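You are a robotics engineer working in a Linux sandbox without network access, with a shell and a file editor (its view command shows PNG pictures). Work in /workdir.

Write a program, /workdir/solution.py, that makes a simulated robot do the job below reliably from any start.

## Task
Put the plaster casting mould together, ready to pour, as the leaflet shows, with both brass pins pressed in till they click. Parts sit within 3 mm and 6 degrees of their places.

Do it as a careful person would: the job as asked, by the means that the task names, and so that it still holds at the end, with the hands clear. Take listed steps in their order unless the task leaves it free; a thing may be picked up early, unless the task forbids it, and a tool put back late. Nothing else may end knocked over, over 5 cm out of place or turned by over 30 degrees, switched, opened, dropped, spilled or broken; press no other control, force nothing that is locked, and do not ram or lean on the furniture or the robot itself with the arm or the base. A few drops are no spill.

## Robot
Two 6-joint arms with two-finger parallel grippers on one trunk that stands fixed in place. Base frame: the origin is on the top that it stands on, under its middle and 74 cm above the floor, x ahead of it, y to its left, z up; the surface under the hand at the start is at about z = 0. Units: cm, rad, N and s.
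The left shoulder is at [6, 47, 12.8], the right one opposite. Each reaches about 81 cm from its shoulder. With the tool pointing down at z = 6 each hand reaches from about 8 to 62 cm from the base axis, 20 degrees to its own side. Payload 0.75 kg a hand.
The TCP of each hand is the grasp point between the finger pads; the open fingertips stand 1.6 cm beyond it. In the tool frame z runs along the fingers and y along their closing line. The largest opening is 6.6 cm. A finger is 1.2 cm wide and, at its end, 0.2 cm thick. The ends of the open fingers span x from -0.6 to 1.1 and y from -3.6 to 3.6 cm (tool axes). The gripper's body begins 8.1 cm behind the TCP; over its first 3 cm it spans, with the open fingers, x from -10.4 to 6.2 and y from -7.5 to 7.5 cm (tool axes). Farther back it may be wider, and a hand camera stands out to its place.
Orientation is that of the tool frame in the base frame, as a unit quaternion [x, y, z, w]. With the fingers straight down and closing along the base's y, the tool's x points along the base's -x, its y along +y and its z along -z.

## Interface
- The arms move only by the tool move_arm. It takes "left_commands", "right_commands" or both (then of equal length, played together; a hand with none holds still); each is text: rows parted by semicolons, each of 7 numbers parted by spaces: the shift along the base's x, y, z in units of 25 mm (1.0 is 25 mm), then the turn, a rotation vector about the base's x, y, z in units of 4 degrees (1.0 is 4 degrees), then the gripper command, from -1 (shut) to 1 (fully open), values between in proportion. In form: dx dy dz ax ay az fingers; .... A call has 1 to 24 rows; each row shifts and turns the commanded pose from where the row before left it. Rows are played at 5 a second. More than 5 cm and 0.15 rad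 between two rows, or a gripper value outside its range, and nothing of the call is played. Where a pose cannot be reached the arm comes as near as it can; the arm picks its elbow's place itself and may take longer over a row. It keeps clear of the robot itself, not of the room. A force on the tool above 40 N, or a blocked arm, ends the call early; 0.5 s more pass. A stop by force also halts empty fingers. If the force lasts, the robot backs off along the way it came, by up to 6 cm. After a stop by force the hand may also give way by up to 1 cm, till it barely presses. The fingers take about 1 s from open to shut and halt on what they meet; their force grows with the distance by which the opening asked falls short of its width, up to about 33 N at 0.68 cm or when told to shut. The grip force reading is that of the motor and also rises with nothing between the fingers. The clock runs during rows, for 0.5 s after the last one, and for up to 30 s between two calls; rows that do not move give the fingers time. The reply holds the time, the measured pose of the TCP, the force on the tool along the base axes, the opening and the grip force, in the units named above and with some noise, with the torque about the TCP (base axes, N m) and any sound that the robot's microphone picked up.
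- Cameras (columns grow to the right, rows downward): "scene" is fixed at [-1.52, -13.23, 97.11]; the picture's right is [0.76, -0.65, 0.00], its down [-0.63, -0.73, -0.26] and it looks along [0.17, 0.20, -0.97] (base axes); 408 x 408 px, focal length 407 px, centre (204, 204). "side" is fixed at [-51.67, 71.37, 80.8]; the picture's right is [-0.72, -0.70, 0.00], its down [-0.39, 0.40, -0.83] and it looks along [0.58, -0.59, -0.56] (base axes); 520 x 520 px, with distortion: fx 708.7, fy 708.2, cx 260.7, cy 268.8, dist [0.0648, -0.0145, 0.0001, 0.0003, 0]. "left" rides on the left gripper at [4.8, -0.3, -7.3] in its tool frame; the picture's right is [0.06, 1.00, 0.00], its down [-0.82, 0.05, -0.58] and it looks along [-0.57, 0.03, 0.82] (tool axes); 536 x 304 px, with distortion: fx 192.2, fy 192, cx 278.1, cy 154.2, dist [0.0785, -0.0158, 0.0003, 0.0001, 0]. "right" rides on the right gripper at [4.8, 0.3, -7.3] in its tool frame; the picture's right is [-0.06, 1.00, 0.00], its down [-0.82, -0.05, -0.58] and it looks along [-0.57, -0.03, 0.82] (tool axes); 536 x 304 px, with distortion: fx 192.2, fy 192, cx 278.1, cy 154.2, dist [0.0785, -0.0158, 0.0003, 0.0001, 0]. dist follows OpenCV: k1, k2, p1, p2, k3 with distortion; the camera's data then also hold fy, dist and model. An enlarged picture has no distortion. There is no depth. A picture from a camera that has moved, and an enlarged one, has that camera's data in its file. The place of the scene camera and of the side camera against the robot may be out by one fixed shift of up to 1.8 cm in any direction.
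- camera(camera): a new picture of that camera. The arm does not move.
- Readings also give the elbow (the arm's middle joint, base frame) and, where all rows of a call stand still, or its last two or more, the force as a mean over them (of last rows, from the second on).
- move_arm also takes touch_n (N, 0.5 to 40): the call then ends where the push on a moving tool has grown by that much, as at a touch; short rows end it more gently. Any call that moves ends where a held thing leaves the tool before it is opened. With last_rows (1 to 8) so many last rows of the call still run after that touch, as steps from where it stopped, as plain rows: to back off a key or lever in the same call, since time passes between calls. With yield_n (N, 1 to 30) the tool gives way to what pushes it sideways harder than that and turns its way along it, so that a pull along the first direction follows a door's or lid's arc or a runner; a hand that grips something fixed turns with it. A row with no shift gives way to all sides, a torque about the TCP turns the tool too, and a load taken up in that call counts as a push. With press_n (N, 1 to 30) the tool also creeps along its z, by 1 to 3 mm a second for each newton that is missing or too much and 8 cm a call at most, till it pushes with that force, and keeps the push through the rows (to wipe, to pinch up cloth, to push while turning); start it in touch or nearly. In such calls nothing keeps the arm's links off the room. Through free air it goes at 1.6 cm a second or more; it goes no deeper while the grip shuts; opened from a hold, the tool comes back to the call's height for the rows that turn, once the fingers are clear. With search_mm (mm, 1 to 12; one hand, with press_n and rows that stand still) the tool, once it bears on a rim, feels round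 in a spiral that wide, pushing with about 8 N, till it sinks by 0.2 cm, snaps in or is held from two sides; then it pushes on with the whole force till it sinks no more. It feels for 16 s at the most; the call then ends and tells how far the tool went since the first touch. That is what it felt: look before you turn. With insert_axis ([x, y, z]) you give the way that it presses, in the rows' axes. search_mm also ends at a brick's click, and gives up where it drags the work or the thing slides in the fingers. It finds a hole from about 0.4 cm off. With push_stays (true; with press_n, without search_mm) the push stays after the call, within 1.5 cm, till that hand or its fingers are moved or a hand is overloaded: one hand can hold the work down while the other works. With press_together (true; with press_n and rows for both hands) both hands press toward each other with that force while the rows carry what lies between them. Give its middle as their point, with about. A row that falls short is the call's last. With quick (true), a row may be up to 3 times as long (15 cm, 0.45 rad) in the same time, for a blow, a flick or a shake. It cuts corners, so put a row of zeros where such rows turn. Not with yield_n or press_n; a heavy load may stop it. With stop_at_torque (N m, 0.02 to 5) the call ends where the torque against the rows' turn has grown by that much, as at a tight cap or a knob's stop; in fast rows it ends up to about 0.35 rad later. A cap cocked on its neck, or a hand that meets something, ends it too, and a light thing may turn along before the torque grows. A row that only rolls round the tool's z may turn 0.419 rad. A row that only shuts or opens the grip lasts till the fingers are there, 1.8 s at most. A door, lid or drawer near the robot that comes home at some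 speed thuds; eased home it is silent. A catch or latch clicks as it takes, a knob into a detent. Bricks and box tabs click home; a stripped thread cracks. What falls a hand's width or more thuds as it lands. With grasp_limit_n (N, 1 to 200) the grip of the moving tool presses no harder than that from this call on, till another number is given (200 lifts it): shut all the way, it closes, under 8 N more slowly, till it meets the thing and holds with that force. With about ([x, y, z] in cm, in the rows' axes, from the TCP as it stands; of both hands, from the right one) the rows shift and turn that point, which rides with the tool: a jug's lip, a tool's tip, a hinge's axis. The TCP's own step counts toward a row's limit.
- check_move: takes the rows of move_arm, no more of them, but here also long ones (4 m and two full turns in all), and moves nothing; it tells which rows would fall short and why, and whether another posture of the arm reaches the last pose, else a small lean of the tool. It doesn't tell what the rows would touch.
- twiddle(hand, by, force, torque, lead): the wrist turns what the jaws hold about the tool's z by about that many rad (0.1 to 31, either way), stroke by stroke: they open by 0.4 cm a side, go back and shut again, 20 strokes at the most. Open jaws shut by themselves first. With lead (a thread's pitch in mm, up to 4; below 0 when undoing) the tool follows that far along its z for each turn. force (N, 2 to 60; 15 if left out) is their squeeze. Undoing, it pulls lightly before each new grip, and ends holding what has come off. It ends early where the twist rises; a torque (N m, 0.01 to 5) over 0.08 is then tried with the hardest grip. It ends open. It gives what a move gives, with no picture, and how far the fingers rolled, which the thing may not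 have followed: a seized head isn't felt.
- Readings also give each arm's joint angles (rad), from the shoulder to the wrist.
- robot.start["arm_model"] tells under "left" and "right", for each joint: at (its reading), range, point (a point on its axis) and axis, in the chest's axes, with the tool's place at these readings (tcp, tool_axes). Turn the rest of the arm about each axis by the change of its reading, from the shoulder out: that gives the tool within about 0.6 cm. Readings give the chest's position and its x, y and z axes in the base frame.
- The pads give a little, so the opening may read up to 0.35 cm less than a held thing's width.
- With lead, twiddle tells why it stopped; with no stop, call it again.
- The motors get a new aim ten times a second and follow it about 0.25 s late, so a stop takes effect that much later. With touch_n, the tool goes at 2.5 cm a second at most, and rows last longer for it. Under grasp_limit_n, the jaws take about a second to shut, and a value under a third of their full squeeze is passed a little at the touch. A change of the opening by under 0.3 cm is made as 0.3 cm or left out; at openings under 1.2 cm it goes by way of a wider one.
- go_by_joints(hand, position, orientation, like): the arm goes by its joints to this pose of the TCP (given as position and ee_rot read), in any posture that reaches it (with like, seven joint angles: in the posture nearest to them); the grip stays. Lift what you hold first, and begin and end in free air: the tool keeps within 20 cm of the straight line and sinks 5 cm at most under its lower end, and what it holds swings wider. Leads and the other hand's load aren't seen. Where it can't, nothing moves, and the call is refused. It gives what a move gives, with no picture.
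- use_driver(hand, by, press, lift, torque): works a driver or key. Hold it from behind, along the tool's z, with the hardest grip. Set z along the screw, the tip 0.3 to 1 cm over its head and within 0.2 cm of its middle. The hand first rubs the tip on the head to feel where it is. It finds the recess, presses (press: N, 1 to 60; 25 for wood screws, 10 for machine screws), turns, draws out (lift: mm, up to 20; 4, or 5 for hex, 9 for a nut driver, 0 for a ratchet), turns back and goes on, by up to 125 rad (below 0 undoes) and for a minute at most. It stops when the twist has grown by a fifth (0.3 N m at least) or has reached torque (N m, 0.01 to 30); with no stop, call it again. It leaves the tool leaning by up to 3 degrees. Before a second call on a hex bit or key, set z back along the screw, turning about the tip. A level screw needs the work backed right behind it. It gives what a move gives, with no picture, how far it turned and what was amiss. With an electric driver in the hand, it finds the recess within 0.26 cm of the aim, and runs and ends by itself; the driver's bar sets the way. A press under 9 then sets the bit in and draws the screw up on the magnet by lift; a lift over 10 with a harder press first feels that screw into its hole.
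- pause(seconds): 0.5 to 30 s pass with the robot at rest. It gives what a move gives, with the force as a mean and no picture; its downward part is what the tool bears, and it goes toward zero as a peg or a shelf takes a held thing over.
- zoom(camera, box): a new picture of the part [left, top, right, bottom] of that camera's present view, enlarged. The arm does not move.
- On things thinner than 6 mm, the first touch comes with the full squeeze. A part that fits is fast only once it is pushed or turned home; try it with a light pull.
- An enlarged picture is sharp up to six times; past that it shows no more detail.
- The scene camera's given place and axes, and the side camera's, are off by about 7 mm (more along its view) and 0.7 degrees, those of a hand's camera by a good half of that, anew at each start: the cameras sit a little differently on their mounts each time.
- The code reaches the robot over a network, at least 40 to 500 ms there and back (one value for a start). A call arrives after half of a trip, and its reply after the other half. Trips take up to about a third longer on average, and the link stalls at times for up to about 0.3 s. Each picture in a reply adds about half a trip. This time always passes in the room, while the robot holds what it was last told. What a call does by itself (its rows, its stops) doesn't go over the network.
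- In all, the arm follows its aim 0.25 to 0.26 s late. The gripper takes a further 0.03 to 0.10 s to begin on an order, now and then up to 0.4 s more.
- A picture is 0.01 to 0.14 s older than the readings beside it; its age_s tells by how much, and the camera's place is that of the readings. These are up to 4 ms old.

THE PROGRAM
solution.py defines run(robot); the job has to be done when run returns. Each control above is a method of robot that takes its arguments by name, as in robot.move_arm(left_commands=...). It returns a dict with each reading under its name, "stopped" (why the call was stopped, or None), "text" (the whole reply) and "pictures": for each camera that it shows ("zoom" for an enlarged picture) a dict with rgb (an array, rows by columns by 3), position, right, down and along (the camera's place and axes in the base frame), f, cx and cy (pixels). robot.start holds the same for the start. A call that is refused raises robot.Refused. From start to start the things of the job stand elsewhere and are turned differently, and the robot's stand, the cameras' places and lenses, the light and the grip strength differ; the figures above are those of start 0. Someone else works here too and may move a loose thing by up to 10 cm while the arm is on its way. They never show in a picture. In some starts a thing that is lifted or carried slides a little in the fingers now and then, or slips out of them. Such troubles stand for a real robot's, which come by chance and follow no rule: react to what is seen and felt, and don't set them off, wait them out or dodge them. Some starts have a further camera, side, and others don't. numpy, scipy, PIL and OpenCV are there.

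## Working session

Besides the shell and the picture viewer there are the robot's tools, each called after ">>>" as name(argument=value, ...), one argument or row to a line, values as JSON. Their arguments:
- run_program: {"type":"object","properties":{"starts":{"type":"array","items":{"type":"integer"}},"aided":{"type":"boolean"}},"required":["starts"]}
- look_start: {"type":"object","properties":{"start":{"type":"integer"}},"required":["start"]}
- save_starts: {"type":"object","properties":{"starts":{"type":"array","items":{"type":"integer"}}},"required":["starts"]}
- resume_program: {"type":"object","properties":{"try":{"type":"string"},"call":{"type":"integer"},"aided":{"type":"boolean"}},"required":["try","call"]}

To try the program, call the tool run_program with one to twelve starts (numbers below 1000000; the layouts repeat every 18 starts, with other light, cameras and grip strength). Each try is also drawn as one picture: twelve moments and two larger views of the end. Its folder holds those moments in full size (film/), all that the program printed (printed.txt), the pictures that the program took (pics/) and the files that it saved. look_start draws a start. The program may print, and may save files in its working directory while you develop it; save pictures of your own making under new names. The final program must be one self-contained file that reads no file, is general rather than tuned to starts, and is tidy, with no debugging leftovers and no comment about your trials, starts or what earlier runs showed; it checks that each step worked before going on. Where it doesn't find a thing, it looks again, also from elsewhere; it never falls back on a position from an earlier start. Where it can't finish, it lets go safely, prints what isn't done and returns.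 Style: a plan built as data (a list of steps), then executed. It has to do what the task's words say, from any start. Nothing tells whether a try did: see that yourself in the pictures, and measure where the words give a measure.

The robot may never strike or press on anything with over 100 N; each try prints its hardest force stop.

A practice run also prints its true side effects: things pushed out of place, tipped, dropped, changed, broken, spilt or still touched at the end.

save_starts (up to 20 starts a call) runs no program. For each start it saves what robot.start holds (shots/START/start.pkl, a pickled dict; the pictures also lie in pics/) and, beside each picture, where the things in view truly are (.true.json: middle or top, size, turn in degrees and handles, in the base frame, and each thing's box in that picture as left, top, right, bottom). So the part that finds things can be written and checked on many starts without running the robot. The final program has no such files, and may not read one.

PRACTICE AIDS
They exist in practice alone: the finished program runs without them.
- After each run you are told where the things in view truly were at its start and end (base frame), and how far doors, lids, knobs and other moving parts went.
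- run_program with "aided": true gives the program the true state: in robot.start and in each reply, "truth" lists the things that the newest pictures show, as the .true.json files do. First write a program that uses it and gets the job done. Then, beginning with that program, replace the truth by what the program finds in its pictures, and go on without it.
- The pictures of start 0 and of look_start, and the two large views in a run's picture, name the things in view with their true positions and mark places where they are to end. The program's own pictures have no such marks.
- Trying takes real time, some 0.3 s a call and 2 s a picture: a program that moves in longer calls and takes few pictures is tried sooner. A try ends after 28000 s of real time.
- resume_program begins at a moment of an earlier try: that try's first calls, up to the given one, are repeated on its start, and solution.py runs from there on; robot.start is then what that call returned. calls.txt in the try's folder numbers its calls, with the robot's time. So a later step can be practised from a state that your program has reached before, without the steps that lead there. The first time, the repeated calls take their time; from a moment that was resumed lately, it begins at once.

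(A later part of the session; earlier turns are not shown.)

>>> run_program(
  starts=[145,146,152,154,157,161,160,156,150,159,153,149],
  aided=true,
)

```text
start 145: the program ran to its end; ended at 1749 s after 1093 calls; force stops 0; side effects: none; picture: runs/022_start145/film.png
truly, at the start (base frame, cm): mould foot middle [15.0, -2.5, 2.6], turned -90.0 degrees; mould half middle [3.4, -26.1, 5.8], turned -134.0 degrees; seam clamp middle [2.8, 24.1, 1.6], turned 26.0 degrees; mould half middle [5.4, 15.9, 6.3], turned -65.0 degrees; seam clamp middle [24.2, 21.6, 3.2], turned -9.0 degrees; plaster collar middle [26.1, -18.8, 2.8], turned -171.0 degrees; slip funnel middle [29.2, -26.2, 3.6], turned -174.0 degrees; locating pin middle [24.8, 3.2, 1.8], turned -95.0 degrees; locating pin middle [31.4, -18.1, 1.8], turned 111.0 degrees; mould leaflet middle [45.2, -7.2, 13.3], turned -91.0 degrees; mould ware board middle [19.0, -2.5, 1.9], turned -90.0 degrees; blue towel middle [37.7, 44.1, 1.9], its own corners [[43.4, 52.3, 0.1], [48.4, 37.6, 0.2], [38.8, 36.6, 2.9], [26.3, 48.1, 0.1]], 25% lying open
truly, at the end (base frame, cm): mould foot middle [15.0, -2.5, 2.6], turned -90.0 degrees; mould half middle [15.1, 1.0, 9.1], turned 90.0 degrees; seam clamp middle [20.3, -2.5, 7.8], turned 90.0 degrees; mould half middle [15.0, -6.0, 9.1], turned -90.0 degrees; seam clamp middle [9.7, -2.5, 7.8], turned -89.0 degrees; plaster collar middle [15.0, -2.6, 15.1], turned 30.0 degrees; slip funnel middle [14.9, -2.6, 17.1], turned 66.0 degrees; locating pin middle [15.0, 2.9, 4.6], turned 29.0 degrees; locating pin middle [15.0, -7.9, 4.6], turned 14.0 degrees; teal t-shirt middle [31.8, -51.5, 3.5], its own corners (two of the hem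, then the upper outer ends) [[23.8, -50.9, 0.2], [31.7, -48.9, 0.1], [33.6, -61.3, 0.1], [25.8, -44.1, 0.3]], the middle of its top edge [41.1, -56.7, 0.2], 18% lying open; blue towel middle [37.7, 44.1, 1.9], its own corners [[43.4, 52.3, 0.1], [48.4, 37.6, 0.2], [38.8, 36.6, 2.9], [26.3, 48.1, 0.1]], 25% lying open; folded teal t-shirt middle [15.5, -76.8, 3.1], turned -89.0 degrees; folded teal t-shirt middle [16.4, -76.3, 1.0], turned -91.0 degrees
faults {'first half', 'collar'} first half
Looking afresh, since injected drop
Looking afresh, since something is in the way of the right hand
Looking afresh, since the half is not where it was thought to be
Looking afresh, since injected drop
The mould is together and ready to pour.
cpu 271

start 146: the program ran to its end; ended at 1874 s after 1261 calls; force stops 0; side effects: none; picture: runs/022_start146/film.png
truly, at the start (base frame, cm): mould foot middle [15.0, -2.5, 2.6], turned -90.0 degrees; mould half middle [4.6, -23.0, 6.1], turned 37.0 degrees; seam clamp middle [28.9, 28.7, 3.2], turned -174.0 degrees; mould half middle [3.9, 21.7, 6.0], turned -87.0 degrees; seam clamp middle [20.2, 27.2, 3.2], turned -130.0 degrees; plaster collar middle [30.6, -25.8, 2.8], turned 13.0 degrees; slip funnel middle [18.5, -22.0, 3.6], turned 67.0 degrees; locating pin middle [28.7, -14.1, 1.8], turned 101.0 degrees; locating pin middle [26.1, -6.0, 1.8], turned -128.0 degrees; mould ware board middle [19.0, -2.5, 1.9], turned -90.0 degrees; mould leaflet middle [49.3, 9.6, 13.3], turned -90.0 degrees; blue towel middle [37.7, 44.1, 1.9], its own corners [[43.4, 52.3, 0.1], [48.4, 37.6, 0.2], [38.8, 36.6, 2.9], [26.3, 48.1, 0.1]], 25% lying open
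truly, at the end (base frame, cm): mould foot middle [15.0, -2.4, 2.6], turned -90.0 degrees; mould half middle [15.0, 1.2, 9.1], turned 90.0 degrees; seam clamp middle [10.0, -2.3, 7.8], turned 90.0 degrees; mould half middle [15.0, -5.9, 9.1], turned -90.0 degrees; seam clamp middle [20.1, -2.4, 7.8], turned -90.0 degrees; plaster collar middle [15.0, -2.3, 15.1], turned -17.0 degrees; slip funnel middle [14.7, -2.4, 19.1], turned -169.0 degrees; locating pin middle [15.0, -7.8, 4.6], turned 18.0 degrees; locating pin middle [15.0, 3.0, 4.6], turned 49.0 degrees; teal t-shirt middle [31.8, -51.5, 3.5], its own corners (two of the hem, then the upper outer ends) [[23.8, -50.9, 0.2], [31.7, -48.9, 0.1], [33.6, -61.3, 0.1], [25.8, -44.2, 0.3]], the middle of its top edge [41.1, -56.7, 0.2], 18% lying open; blue towel middle [37.7, 44.1, 1.9], its own corners [[43.4, 52.3, 0.1], [48.4, 37.6, 0.2], [38.8, 36.6, 2.9], [26.3, 48.1, 0.1]], 25% lying open; folded teal t-shirt middle [15.5, -76.8, 3.1], turned -89.0 degrees; folded teal t-shirt middle [16.3, -76.3, 1.0], turned -91.0 degrees
faults {'funnel', 'second half'} first clamp
Looking afresh, since injected drop
Looking afresh, since injected drop
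Looking afresh, since the left arm was stopped: stopped in row 7 (left hand): the held thing left the tool; the commanded pose is now the measured one
Looking afresh, since the fingers did not get the funnel
Looking afresh, since no way was found to bring the funnel
Looking afresh, since no way was found to bring the funnel
Looking afresh, since no way was found to bring the funnel
Looking afresh, since no way was found to bring the funnel
Looking afresh, since the funnel has not stayed where it was put
Looking afresh, since the funnel has not stayed where it was put
Looking afresh, since the funnel has not stayed where it was put
Looking afresh, since the funnel has not stayed where it was put
Looking afresh, since the funnel has not stayed where it was put
Looking afresh, since the collar is not where it was thought to be
Looking afresh, since the collar is not where it was thought to be
Looking afresh, since the funnel has not stayed where it was put
Giving up: the funnel has not stayed where it was put
Not done: funnel
cpu 249

start 152: the program ran to its end; ended at 1217 s after 724 calls; force stops 0; side effects: none; picture: runs/022_start152/film.png
truly, at the start (base frame, cm): mould foot middle [15.0, -2.5, 2.6], turned -90.0 degrees; mould half middle [6.2, -18.1, 6.3], turned -128.0 degrees; seam clamp middle [20.6, 14.6, 3.2], turned 41.0 degrees; mould half middle [7.3, 25.9, 6.3], turned 50.0 degrees; seam clamp middle [26.6, 32.8, 2.0], turned -175.0 degrees; plaster collar middle [21.3, -23.5, 2.8], turned 73.0 degrees; slip funnel middle [29.1, -6.4, 3.6], turned 114.0 degrees; locating pin middle [20.4, -14.2, 1.8], turned 143.0 degrees; locating pin middle [25.1, 0.1, 1.8], turned -148.0 degrees; mould leaflet middle [46.8, -6.2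, 13.3], turned -96.0 degrees; mould ware board middle [19.0, -2.5, 1.9], turned -90.0 degrees; blue towel middle [37.7, 44.1, 1.9], its own corners [[43.4, 52.3, 0.1], [48.4, 37.6, 0.2], [38.8, 36.6, 2.9], [26.3, 48.1, 0.1]], 25% lying open
truly, at the end (base frame, cm): mould foot middle [15.0, -2.5, 2.6], turned -90.0 degrees; mould half middle [14.9, -5.9, 9.1], turned -90.0 degrees; seam clamp middle [20.0, -2.4, 7.8], turned 90.0 degrees; mould half middle [15.0, 1.1, 9.1], turned 90.0 degrees; seam clamp middle [9.9, -2.4, 7.8], turned -91.0 degrees; plaster collar middle [15.0, -2.4, 15.1], turned -79.0 degrees; slip funnel middle [15.0, -2.4, 17.1], turned -32.0 degrees; locating pin middle [15.0, -7.9, 4.6], turned 144.0 degrees; locating pin middle [15.0, 2.9, 4.6], turned 48.0 degrees; teal t-shirt middle [31.8, -51.5, 3.5], its own corners (two of the hem, then the upper outer ends) [[23.8, -50.9, 0.2], [31.7, -48.9, 0.1], [33.6, -61.3, 0.1], [25.8, -44.2, 0.3]], the middle of its top edge [41.1, -56.7, 0.2], 18% lying open; blue towel middle [37.7, 44.1, 1.9], its own corners [[43.4, 52.3, 0.1], [48.4, 37.6, 0.2], [38.8, 36.6, 2.9], [26.3, 48.1, 0.1]], 25% lying open
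faults {'first half', 'collar'} none
Looking afresh, since the pin is not where it was thought to be
Looking afresh, since injected drop
Looking afresh, since the left arm was stopped: stopped in row 8 (left hand): the held thing left the tool; the commanded pose is now the measured one
Looking afresh, since injected drop
The mould is together and ready to pour.
cpu 215

start 154: the program ran to its end; ended at 1137 s after 713 calls; force stops 0; side effects: none; picture: runs/022_start154/film.png
truly, at the start (base frame, cm): mould foot middle [15.0, -2.5, 2.6], turned -90.0 degrees; mould half middle [2.3, -20.9, 5.7], turned 118.0 degrees; seam clamp middle [3.5, 26.7, 1.5], turned -120.0 degrees; mould half middle [16.3, 14.4, 6.3], turned 32.0 degrees; seam clamp middle [29.8, 27.5, 3.2], turned 121.0 degrees; plaster collar middle [31.5, -25.6, 2.8], turned -161.0 degrees; slip funnel middle [18.7, -24.6, 3.6], turned 27.0 degrees; locating pin middle [31.6, -18.2, 1.8], turned 119.0 degrees; locating pin middle [31.4, -12.5, 1.8], turned -141.0 degrees; mould leaflet middle [46.3, 6.6, 13.3], turned -90.0 degrees; mould ware board middle [19.0, -2.5, 1.9], turned -90.0 degrees; blue towel middle [37.7, 44.1, 1.9], its own corners [[43.4, 52.3, 0.1], [48.4, 37.6, 0.2], [38.8, 36.6, 2.9], [26.3, 48.1, 0.1]], 25% lying open
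truly, at the end (base frame, cm): mould foot middle [15.0, -2.5, 2.6], turned -90.0 degrees; mould half middle [14.9, -5.9, 9.1], turned -90.0 degrees; seam clamp middle [20.1, -2.4, 7.8], turned -90.0 degrees; mould half middle [15.0, 1.1, 9.1], turned 90.0 degrees; seam clamp middle [9.9, -2.4, 7.8], turned -90.0 degrees; plaster collar middle [14.9, -2.3, 15.1], turned 155.0 degrees; slip funnel middle [14.8, -2.2, 17.1], turned 122.0 degrees; locating pin middle [15.0, 2.9, 4.6], turned -17.0 degrees; locating pin middle [15.0, -7.9, 4.6], turned -63.0 degrees; teal t-shirt middle [31.8, -51.5, 3.5], its own corners (two of the hem, then the upper outer ends) [[23.8, -50.9, 0.2], [31.7, -48.9, 0.1], [33.6, -61.3, 0.1], [25.8, -44.1, 0.3]], the middle of its top edge [41.1, -56.7, 0.2], 18% lying open; blue towel middle [37.7, 44.1, 1.9], its own corners [[43.4, 52.3, 0.1], [48.4, 37.6, 0.2], [38.8, 36.6, 2.9], [26.3, 48.1, 0.1]], 25% lying open; folded teal t-shirt middle [15.5, -76.8, 3.1], turned -89.0 degrees; folded teal t-shirt middle [16.4, -76.3, 1.0], turned -91.0 degrees
faults {'first half', 'funnel'} first half
Looking afresh, since injected drop
Looking afresh, since injected drop
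The mould is together and ready to pour.
cpu 157

start 157: the program ran to its end; ended at 1347 s after 676 calls; force stops 0; side effects: none; picture: runs/022_start157/film.png
truly, at the start (base frame, cm): mould foot middle [15.8, -2.3, 2.6], turned -91.0 degrees; mould half middle [14.6, -24.8, 6.3], turned -91.0 degrees; seam clamp middle [30.4, 22.8, 3.2], turned 54.0 degrees; mould half middle [16.5, 23.6, 6.3], turned 124.0 degrees; seam clamp middle [4.2, 12.0, 1.6], turned -162.0 degrees; plaster collar middle [11.1, -16.1, 2.8], turned 102.0 degrees; slip funnel middle [33.7, -10.1, 2.5], turned -98.0 degrees; locating pin middle [22.8, -14.4, 1.8], turned 67.0 degrees; locating pin middle [16.5, -17.1, 1.8], turned -128.0 degrees; mould leaflet middle [48.4, -4.3, 13.3], turned -93.0 degrees; mould ware board middle [19.8, -2.3, 1.9], turned -91.0 degrees; blue towel middle [37.7, 44.1, 1.9], its own corners [[43.4, 52.3, 0.1], [48.4, 37.6, 0.2], [38.8, 36.6, 2.9], [26.3, 48.1, 0.1]], 25% lying open; teal t-shirt middle [31.8, -51.5, 3.5], its own corners (two of the hem, then the upper outer ends) [[23.8, -50.9, 0.2], [31.7, -48.9, 0.1], [33.6, -61.3, 0.1], [25.8, -44.1, 0.3]], the middle of its top edge [41.1, -56.7, 0.2], 18% lying open
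truly, at the end (base frame, cm): mould foot middle [15.8, -2.3, 2.6], turned -91.0 degrees; mould half middle [15.7, -5.7, 9.1], turned -90.0 degrees; seam clamp middle [10.6, -2.2, 7.8], turned -88.0 degrees; mould half middle [15.9, 1.3, 9.1], turned 90.0 degrees; seam clamp middle [20.9, -2.3, 7.8], turned -90.0 degrees; plaster collar middle [15.8, -2.2, 15.1], turned 60.0 degrees; slip funnel middle [15.7, -2.1, 17.1], turned -10.0 degrees; locating pin middle [15.8, 3.1, 4.6], turned -29.0 degrees; locating pin middle [15.7, -7.7, 4.6], turned 93.0 degrees; teal t-shirt middle [31.8, -51.5, 3.5], its own corners (two of the hem, then the upper outer ends) [[23.8, -50.9, 0.2], [31.7, -48.9, 0.1], [33.6, -61.3, 0.1], [25.8, -44.1, 0.3]], the middle of its top edge [41.1, -56.7, 0.2], 18% lying open; blue towel middle [37.7, 44.1, 1.9], its own corners [[43.4, 52.3, 0.1], [48.4, 37.6, 0.2], [38.8, 36.6, 2.9], [26.3, 48.1, 0.1]], 25% lying open; folded teal t-shirt middle [15.5, -76.8, 3.1], turned -89.0 degrees; folded teal t-shirt middle [16.4, -76.3, 1.0], turned -91.0 degrees
faults {'collar', 'first half'} second clamp
Looking afresh, since injected drop
Looking afresh, since injected drop
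The mould is together and ready to pour.
cpu 123

start 161: the program ran to its end; ended at 1033 s after 574 calls; force stops 0; side effects: none; picture: runs/022_start161/film.png
truly, at the start (base frame, cm): mould foot middle [15.0, -2.5, 2.6], turned -90.0 degrees; mould half middle [18.0, -25.6, 6.3], turned -82.0 degrees; seam clamp middle [27.9, 35.2, 1.6], turned 82.0 degrees; mould half middle [2.3, 23.5, 5.7], turned 126.0 degrees; seam clamp middle [20.1, 13.0, 3.2], turned -130.0 degrees; plaster collar middle [31.8, -24.6, 2.8], turned 105.0 degrees; slip funnel middle [33.0, -7.1, 2.5], turned 93.0 degrees; locating pin middle [32.5, -15.2, 1.6], turned 24.0 degrees; locating pin middle [20.5, -18.8, 1.8], turned -176.0 degrees; mould leaflet middle [49.4, 2.9, 13.3], turned -91.0 degrees; mould ware board middle [19.0, -2.5, 1.9], turned -90.0 degrees; blue towel middle [37.7, 44.1, 1.9], its own corners [[43.4, 52.3, 0.1], [48.4, 37.6, 0.2], [38.8, 36.6, 2.9], [26.3, 48.1, 0.1]], 25% lying open
truly, at the end (base frame, cm): mould foot middle [15.0, -2.5, 2.6], turned -90.0 degrees; mould half middle [15.0, -6.0, 9.1], turned -90.0 degrees; seam clamp middle [20.1, -2.5, 7.8], turned 90.0 degrees; mould half middle [14.9, 1.0, 9.1], turned 90.0 degrees; seam clamp middle [9.9, -2.5, 7.8], turned -90.0 degrees; plaster collar middle [15.0, -2.5, 15.1], turned -22.0 degrees; slip funnel middle [15.1, -2.6, 17.1], turned -19.0 degrees; locating pin middle [15.0, 2.9, 4.6], turned 12.0 degrees; locating pin middle [15.0, -7.9, 4.6], turned 1.0 degrees; teal t-shirt middle [31.8, -51.5, 3.5], its own corners (two of the hem, then the upper outer ends) [[23.8, -50.9, 0.2], [31.7, -48.9, 0.1], [33.6, -61.3, 0.1], [25.8, -44.2, 0.3]], the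 middle of its top edge [41.1, -56.7, 0.2], 18% lying open; blue towel middle [37.7, 44.1, 1.9], its own corners [[43.4, 52.3, 0.1], [48.4, 37.6, 0.2], [38.8, 36.6, 2.9], [26.3, 48.1, 0.1]], 25% lying open
faults {'second half', 'funnel'} funnel
Looking afresh, since injected drop
Looking afresh, since injected drop
The mould is together and ready to pour.
cpu 176

start 160: the program ran to its end; ended at 845 s after 527 calls; force stops 0; side effects: none; picture: runs/022_start160/film.png
truly, at the start (base frame, cm): mould foot middle [15.0, -2.5, 2.6], turned -90.0 degrees; mould half middle [12.0, -26.8, 6.3], turned 15.0 degrees; seam clamp middle [11.5, 12.9, 3.2], turned 112.0 degrees; mould half middle [8.1, 26.1, 6.3], turned -57.0 degrees; seam clamp middle [22.9, 33.5, 2.0], turned 99.0 degrees; plaster collar middle [29.7, -22.5, 2.8], turned 138.0 degrees; slip funnel middle [14.8, -15.1, 3.6], turned -172.0 degrees; locating pin middle [20.2, -15.2, 1.8], turned 171.0 degrees; locating pin middle [21.0, -24.6, 1.8], turned 153.0 degrees; mould leaflet middle [47.7, -5.8, 13.3], turned -93.0 degrees; mould ware board middle [19.0, -2.5, 1.9], turned -90.0 degrees; blue towel middle [37.7, 44.1, 1.9], its own corners [[43.4, 52.3, 0.1], [48.4, 37.6, 0.2], [38.8, 36.6, 2.9], [26.3, 48.1, 0.1]], 25% lying open; teal t-shirt middle [31.8, -51.5, 3.5], its own corners (two of the hem, then the upper outer ends) [[23.8, -50.9, 0.2], [31.7, -48.9, 0.1], [33.6, -61.3, 0.1], [25.8, -44.2, 0.3]], the middle of its top edge [41.1, -56.7, 0.2], 18% lying open
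truly, at the end (base frame, cm): mould foot middle [15.0, -2.5, 2.6], turned -90.0 degrees; mould half middle [15.1, 1.0, 9.1], turned 90.0 degrees; seam clamp middle [11.5, 12.9, 3.2], turned 112.0 degrees; mould half middle [2.7, -19.3, 3.0], turned 70.0 degrees; seam clamp middle [22.9, 33.5, 2.0], turned 99.0 degrees; plaster collar middle [29.7, -22.5, 2.8], turned 138.0 degrees; slip funnel middle [12.4, -16.2, 3.0], turned 154.0 degrees; locating pin middle [15.0, -7.9, 4.6], turned -66.0 degrees; locating pin middle [15.0, 2.9, 4.6], turned -27.0 degrees; teal t-shirt middle [31.8, -51.5, 3.5], its own corners (two of the hem, then the upper outer ends) [[23.8, -50.9, 0.2], [31.7, -48.9, 0.1], [33.6, -61.3, 0.1], [25.8, -44.2, 0.3]], the middle of its top edge [41.1, -56.7, 0.2], 18% lying open; blue towel middle [37.7, 44.1, 1.9], its own corners [[43.4, 52.3, 0.1], [48.4, 37.6, 0.2], [38.8, 36.6, 2.9], [26.3, 48.1, 0.1]], 25% lying open
faults {'second half', 'collar'} second pin
Looking afresh, since the half has slid in the right hand
Looking afresh, since the half has slid in the right hand
Looking afresh, since injected drop
Looking afresh, since no way was found to bring the second half
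Looking afresh, since no way was found to bring the second half
Looking afresh, since no way was found to bring the second half
Looking afresh, since no way was found to bring the second half
Looking afresh, since no way was found to bring the second half
Looking afresh, since no way was found to bring the second half
Giving up: no way was found to bring the second half
Not done: second half, first clamp, second clamp, collar, funnel
cpu 141

start 156: the program ran to its end; ended at 1199 s after 774 calls; force stops 0; side effects: none; picture: runs/022_start156/film.png
truly, at the start (base frame, cm): mould foot middle [17.0, 2.4, 2.6], turned -13.0 degrees; mould half middle [14.4, -25.6, 6.3], turned 96.0 degrees; seam clamp middle [29.6, 19.8, 3.2], turned -125.0 degrees; mould half middle [19.4, 19.1, 6.3], turned 11.0 degrees; seam clamp middle [13.2, 34.3, 1.6], turned 122.0 degrees; plaster collar middle [27.0, -21.5, 2.8], turned -90.0 degrees; slip funnel middle [18.4, -16.5, 3.6], turned -73.0 degrees; locating pin middle [27.6, -15.0, 1.8], turned -141.0 degrees; locating pin middle [4.1, -12.4, 0.6], turned -171.0 degrees; mould leaflet middle [46.2, -12.6, 13.3], turned -92.0 degrees; mould ware board middle [19.0, -2.5, 1.9], turned -90.0 degrees; blue towel middle [37.7, 44.1, 1.9], its own corners [[43.4, 52.3, 0.1], [48.4, 37.6, 0.2], [38.8, 36.6, 2.9], [26.3, 48.1, 0.1]], 25% lying open
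truly, at the end (base frame, cm): mould foot middle [17.0, 2.4, 2.6], turned -13.0 degrees; mould half middle [13.5, 3.1, 9.1], turned 167.0 degrees; seam clamp middle [15.8, -2.7, 7.8], turned 168.0 degrees; mould half middle [20.3, 1.5, 9.1], turned -12.0 degrees; seam clamp middle [18.0, 7.5, 7.8], turned -12.0 degrees; plaster collar middle [17.0, 2.3, 15.1], turned -21.0 degrees; slip funnel middle [16.9, 2.4, 17.1], turned -129.0 degrees; locating pin middle [22.2, 1.2, 4.6], turned 90.0 degrees; locating pin middle [11.7, 3.6, 4.6], turned -15.0 degrees; teal t-shirt middle [31.8, -51.5, 3.5], its own corners (two of the hem, then the upper outer ends) [[23.8, -50.9, 0.2], [31.7, -48.9, 0.1], [33.6, -61.3, 0.1], [25.8, -44.2, 0.3]], the middle of its top edge [41.1, -56.7, 0.2], 18% lying open; blue towel middle [37.7, 44.1, 1.9], its own corners [[43.4, 52.3, 0.1], [48.4, 37.6, 0.2], [38.8, 36.6, 2.9], [26.3, 48.1, 0.1]], 25% lying open
faults {'collar', 'first half'} first half
Looking afresh, since injected drop
Looking afresh, since the left arm was stopped: it fell short
Looking afresh, since injected drop
Looking afresh, since the collar is not where it was thought to be
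Looking afresh, since the collar is not where it was thought to be
The mould is together and ready to pour.
cpu 182

start 150: the program ran to its end; ended at 2002 s after 1127 calls; force stops 0; side effects: none; picture: runs/022_start150/film.png
truly, at the start (base frame, cm): mould foot middle [55.5, -7.8, 2.6], turned 90.0 degrees; mould half middle [61.3, 8.2, 6.3], turned -128.0 degrees; seam clamp middle [41.6, -26.2, 3.2], turned -166.0 degrees; mould half middle [61.0, -32.7, 6.3], turned -152.0 degrees; seam clamp middle [39.9, -47.0, 0.9], turned -25.0 degrees; plaster collar middle [46.2, 10.2, 2.8], turned 0.0 degrees; slip funnel middle [39.3, -14.1, 3.6], turned 19.0 degrees; locating pin middle [35.4, -14.0, 0.6], turned 63.0 degrees; locating pin middle [43.9, 16.3, 1.8], turned 39.0 degrees; mould leaflet middle [22.6, -2.5, 13.3], turned 91.0 degrees; blue towel middle [32.3, -54.2, 1.9], its own corners [[26.6, -62.3, 0.1], [21.6, -47.6, 0.2], [31.1, -46.7, 2.8], [43.7, -58.5, 0.1]], 26% lying open; mould ware board middle [51.5, -7.8, 1.9], turned 90.0 degrees
truly, at the end (base frame, cm): mould foot middle [55.5, -7.8, 2.6], turned 90.0 degrees; mould half middle [55.4, -11.3, 9.1], turned -90.0 degrees; seam clamp middle [50.5, -7.8, 7.8], turned 90.0 degrees; mould half middle [55.5, -4.2, 9.1], turned 90.0 degrees; seam clamp middle [60.6, -7.7, 7.8], turned -90.0 degrees; plaster collar middle [55.5, -7.8, 15.1], turned -89.0 degrees; slip funnel middle [45.0, 19.3, 3.0], turned 145.0 degrees; locating pin middle [55.5, -13.2, 4.6], turned 139.0 degrees; locating pin middle [55.5, -2.4, 4.6], turned 166.0 degrees; blue towel middle [32.3, -54.2, 1.9], its own corners [[26.6, -62.3, 0.1], [21.6, -47.6, 0.2], [31.1, -46.6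, 2.8], [43.7, -58.6, 0.1]], 26% lying open; folded teal t-shirt middle [54.6, 66.8, 3.1], turned 91.0 degrees; teal t-shirt middle [38.2, 41.5, 3.5], its own corners (two of the hem, then the upper outer ends) [[46.2, 40.9, 0.2], [38.3, 38.9, 0.1], [36.4, 51.3, 0.1], [44.2, 34.1, 0.3]], the middle of its top edge [28.9, 46.7, 0.2], 18% lying open; folded teal t-shirt middle [53.7, 66.3, 1.0], turned 89.0 degrees
faults {'first half', 'collar'} funnel
Looking afresh, since injected drop
Looking afresh, since injected drop
Looking afresh, since the left arm cannot go straight there
Looking afresh, since the left arm cannot go straight there
Looking afresh, since the left arm cannot go straight there
Looking afresh, since the left arm cannot go straight there
Looking afresh, since the left arm cannot go straight there
Looking afresh, since the left arm cannot go straight there
Giving up: the left arm cannot go straight there
Not done: funnel
cpu 207

start 159: the program ran to its end; ended at 1717 s after 933 calls; force stops 0; side effects: none; picture: runs/022_start159/film.png
truly, at the start (base frame, cm): mould foot middle [55.5, -8.7, 2.6], turned 87.0 degrees; mould half middle [57.6, 16.6, 6.3], turned 34.0 degrees; seam clamp middle [49.8, -26.8, 3.2], turned -97.0 degrees; mould half middle [60.2, -41.0, 6.3], turned -90.0 degrees; seam clamp middle [54.7, -31.2, 3.2], turned 58.0 degrees; plaster collar middle [62.0, 4.3, 2.8], turned -127.0 degrees; slip funnel middle [44.8, 7.0, 3.6], turned -162.0 degrees; locating pin middle [51.2, 1.6, 1.8], turned -35.0 degrees; locating pin middle [45.8, -11.5, 1.8], turned -44.0 degrees; folded teal t-shirt middle [54.6, 66.8, 3.1], turned 91.0 degrees; mould leaflet middle [21.8, -11.6, 13.3], turned 99.0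 degrees; folded teal t-shirt middle [53.7, 66.3, 1.0], turned 89.0 degrees; teal t-shirt middle [38.2, 41.5, 3.5], its own corners (two of the hem, then the upper outer ends) [[46.2, 40.9, 0.2], [38.3, 38.9, 0.1], [36.4, 51.3, 0.1], [44.2, 34.1, 0.3]], the middle of its top edge [28.9, 46.7, 0.2], 18% lying open; mould ware board middle [51.5, -8.5, 1.9], turned 87.0 degrees; blue towel middle [32.2, -54.1, 1.9], its own corners [[26.6, -62.3, 0.1], [21.6, -47.6, 0.2], [31.2, -46.6, 2.9], [43.7, -58.1, 0.1]], 25% lying open
truly, at the end (base frame, cm): mould foot middle [55.5, -8.7, 2.6], turned 87.0 degrees; mould half middle [55.2, -12.2, 9.1], turned -91.0 degrees; seam clamp middle [60.7, -8.8, 7.8], turned -91.0 degrees; mould half middle [55.7, -5.2, 9.1], turned 89.0 degrees; seam clamp middle [50.4, -8.6, 7.8], turned 88.0 degrees; plaster collar middle [71.4, -5.8, 2.7], turned 121.0 degrees; slip funnel middle [46.1, -35.2, 3.6], turned 68.0 degrees; locating pin middle [55.3, -14.1, 4.6], turned 138.0 degrees; locating pin middle [55.8, -3.3, 4.6], turned -112.0 degrees; blue towel middle [32.2, -54.1, 1.9], its own corners [[26.6, -62.3, 0.1], [21.6, -47.6, 0.2], [31.2, -46.6, 2.9], [43.7, -58.1, 0.1]], 25% lying open; folded teal t-shirt middle [54.6, 66.8, 3.1], turned 91.0 degrees; teal t-shirt middle [38.2, 41.5, 3.5], its own corners (two of the hem, then the upper outer ends) [[46.2, 40.9, 0.2], [38.3, 38.9, 0.1], [36.4, 51.3, 0.1], [44.2, 34.1, 0.3]], the middle of its top edge [28.9, 46.7, 0.2], 18% lying open; folded teal t-shirt middle [53.7, 66.3, 1.0], turned 89.0 degrees
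faults {'first half', 'collar'} none
Looking afresh, since injected drop
Looking afresh, since the half is not where it was thought to be
Looking afresh, since injected drop
Looking afresh, since the collar is not where it was thought to be
Looking afresh, since the collar is not where it was thought to be
Looking afresh, since the collar is not where it was thought to be
Looking afresh, since no way was found to bring the collar
Looking afresh, since no way was found to bring the collar
Looking afresh, since no way was found to bring the collar
Looking afresh, since no way was found to bring the collar
Looking afresh, since the collar is not where it was thought to be
Looking afresh, since the collar is not where it was thought to be
Looking afresh, since the collar is not where it was thought to be
Giving up: the collar is not where it was thought to be
Not done: collar, funnel
cpu 373

start 153: the program ran to its end; ended at 5560 s after 975 calls; force stops 0; side effects: mould half0 on the floor; picture: runs/022_start153/film.png
truly, at the start (base frame, cm): mould foot middle [56.9, -7.4, 2.6], turned 88.0 degrees; mould half middle [65.3, 17.4, 6.3], turned 0.0 degrees; seam clamp middle [40.6, -38.0, 3.2], turned -16.0 degrees; mould half middle [46.4, -29.0, 6.3], turned -134.0 degrees; seam clamp middle [59.5, -39.9, 3.2], turned -164.0 degrees; plaster collar middle [67.8, 5.1, 2.4], turned 95.0 degrees; slip funnel middle [50.6, 12.4, 3.6], turned -4.0 degrees; locating pin middle [41.1, 14.9, 1.8], turned 44.0 degrees; locating pin middle [39.0, -3.7, 0.6], turned 177.0 degrees; folded teal t-shirt middle [54.6, 66.8, 3.1], turned 91.0 degrees; folded teal t-shirt middle [53.7, 66.3, 1.0], turned 89.0 degrees; teal t-shirt middle [38.2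, 41.5, 3.5], its own corners (two of the hem, then the upper outer ends) [[46.2, 40.9, 0.2], [38.3, 38.9, 0.1], [36.4, 51.3, 0.1], [44.2, 34.1, 0.3]], the middle of its top edge [28.9, 46.7, 0.2], 18% lying open; blue towel middle [32.2, -54.1, 1.9], its own corners [[26.6, -62.3, 0.1], [21.6, -47.6, 0.2], [31.2, -46.6, 2.9], [43.7, -58.1, 0.1]], 25% lying open; mould leaflet middle [23.0, 2.0, 13.3], turned 90.0 degrees
truly, at the end (base frame, cm): mould foot middle [56.9, -7.3, 2.6], turned 88.0 degrees; mould half middle [74.3, -13.8, -70.5], turned -85.0 degrees; seam clamp middle [40.6, -38.0, 3.2], turned -16.0 degrees; mould half middle [57.1, -3.7, 9.1], turned 88.0 degrees; seam clamp middle [59.5, -39.9, 3.2], turned -164.0 degrees; plaster collar middle [67.9, 5.1, 2.4], turned 95.0 degrees; slip funnel middle [50.6, 12.4, 3.6], turned -4.0 degrees; locating pin middle [56.6, -12.7, 4.6], turned -139.0 degrees; locating pin middle [57.1, -1.9, 4.6], turned 177.0 degrees; blue towel middle [32.2, -54.1, 1.9], its own corners [[26.6, -62.3, 0.1], [21.6, -47.6, 0.2], [31.2, -46.6, 2.9], [43.7, -58.1, 0.1]], 25% lying open; folded teal t-shirt middle [54.6, 66.8, 3.1], turned 91.0 degrees; teal t-shirt middle [38.2, 41.5, 3.5], its own corners (two of the hem, then the upper outer ends) [[46.2, 40.9, 0.2], [38.3, 38.9, 0.1], [36.4, 51.3, 0.1], [44.2, 34.1, 0.3]], the middle of its top edge [28.9, 46.7, 0.2], 18% lying open; folded teal t-shirt middle [53.7, 66.3, 1.0], turned 89.0 degrees
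Looking afresh, since the pin is not where it was thought to be
faults {'collar', 'second half'} first clamp
Looking afresh, since the pin is not where it was thought to be
Looking afresh, since injected drop
Looking afresh, since the second half is not to be found
Looking afresh, since the second half is not to be found
Looking afresh, since the second half is not to be found
Looking afresh, since the second half is not to be found
Looking afresh, since the second half is not to be found
Looking afresh, since no way was found to bring the second half
Looking afresh, since the second half is not to be found
Looking afresh, since the half is not where it was thought to be
Looking afresh, since no way was found to bring the second half
Giving up: the second half is not to be found
Not done: second half, first clamp, second clamp, collar, funnel
cpu 8843

start 149: the program ran to its end; ended at 1261 s after 734 calls; force stops 0; side effects: none; picture: runs/022_start149/film.png
truly, at the start (base frame, cm): mould foot middle [16.6, -12.5, 2.6], turned 1.0 degrees; mould half middle [15.0, -24.8, 6.3], turned -90.0 degrees; seam clamp middle [22.0, 14.7, 3.2], turned 43.0 degrees; mould half middle [18.5, 26.8, 6.3], turned 120.0 degrees; seam clamp middle [9.4, 14.0, 3.2], turned 31.0 degrees; plaster collar middle [28.3, -26.9, 2.8], turned 145.0 degrees; slip funnel middle [31.9, -15.2, 3.6], turned -112.0 degrees; locating pin middle [18.2, -0.3, 1.8], turned -161.0 degrees; locating pin middle [25.2, -3.7, 1.8], turned 163.0 degrees; mould leaflet middle [48.8, -2.5, 13.3], turned -84.0 degrees; mould ware board middle [20.0, -2.3, 1.9], turned -90.0 degrees; teal t-shirt middle [31.8, -51.5, 3.5], its own corners (two of the hem, then the upper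 outer ends) [[23.8, -50.9, 0.2], [31.7, -48.9, 0.1], [33.6, -61.3, 0.1], [25.8, -44.2, 0.3]], the middle of its top edge [41.1, -56.7, 0.2], 18% lying open; blue towel middle [37.7, 44.1, 1.9], its own corners [[43.4, 52.3, 0.1], [48.4, 37.6, 0.2], [38.8, 36.6, 2.9], [26.3, 48.1, 0.1]], 25% lying open
truly, at the end (base frame, cm): mould foot middle [16.6, -12.5, 2.6], turned 2.0 degrees; mould half middle [13.0, -12.6, 9.1], turned -179.0 degrees; seam clamp middle [16.6, -17.5, 7.8], turned 1.0 degrees; mould half middle [20.0, -12.4, 9.1], turned 1.0 degrees; seam clamp middle [16.3, -7.3, 7.8], turned 1.0 degrees; plaster collar middle [16.6, -12.4, 15.1], turned -12.0 degrees; slip funnel middle [16.6, -12.4, 17.1], turned 104.0 degrees; locating pin middle [11.2, -12.6, 4.6], turned 27.0 degrees; locating pin middle [21.9, -12.3, 4.6], turned 105.0 degrees; teal t-shirt middle [31.8, -51.5, 3.5], its own corners (two of the hem, then the upper outer ends) [[23.8, -50.9, 0.2], [31.7, -48.9, 0.1], [33.6, -61.3, 0.1], [25.8, -44.2, 0.3]], the middle of its top edge [41.1, -56.7, 0.2], 18% lying open; blue towel middle [37.7, 44.1, 1.9], its own corners [[43.4, 52.3, 0.1], [48.4, 37.6, 0.2], [38.8, 36.6, 2.9], [26.3, 48.1, 0.1]], 25% lying open
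faults {'second half', 'collar'} none
Looking afresh, since injected drop
Looking afresh, since injected drop
The mould is together and ready to pour.
cpu 140
```

```bash
cd /workdir && ls && wc -l src/*.py && ls runs | tail -30
```

```text
build.sh
dev.py
devlog.py
e1.py
ex1.py
ex2.py
ex3.py
ex4.py
ex5.py
ex6.py
exlib.py
faults.py
geo.py
geo2.py
geo3.py
geo4.py
geo5.py
kin.py
lg.sh
lg2.sh
log.txt
mk.sh
p2.sh
p3.sh
pics
rec.py
replay.py
runs
sh.py
shots
sim.py
sm.sh
solution.py
src
src_021
st.sh
start0
sub.py
t1.py
t10.py
t11.py
t12.py
t13.py
t14.py
t15.py
t2.py
t20.py
t21.py
t22.py
t23.py
t24.py
t25.py
t26.py
t27.py
t28.py
t29.py
t3.py
t30.py
t31.py
t32.py
t33.py
t34.py
t35.py
t36.py
t37.py
t38.py
t39.py
t4.py
t40.py
t41.py
t42.py
t43.py
t44.py
t5.py
t6.py
t7.py
t8.py
t9.py
w
   203 src/10_geometry.py
   168 src/20_parts.py
   394 src/30_vision.py
   332 src/40_arm.py
   479 src/50_world.py
   272 src/60_planner.py
   400 src/70_skills.py
   179 src/80_main.py
  2427 total
020_start117
020_start119
020_start120
020_start121
020_start123
020_start124
021_start126
021_start129
021_start130
021_start131
021_start132
021_start133
021_start135
021_start137
021_start138
021_start140
021_start141
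021_start142
022_start145
022_start146
022_start149
022_start150
022_start152
022_start153
022_start154
022_start156
022_start157
022_start159
022_start160
022_start161
```

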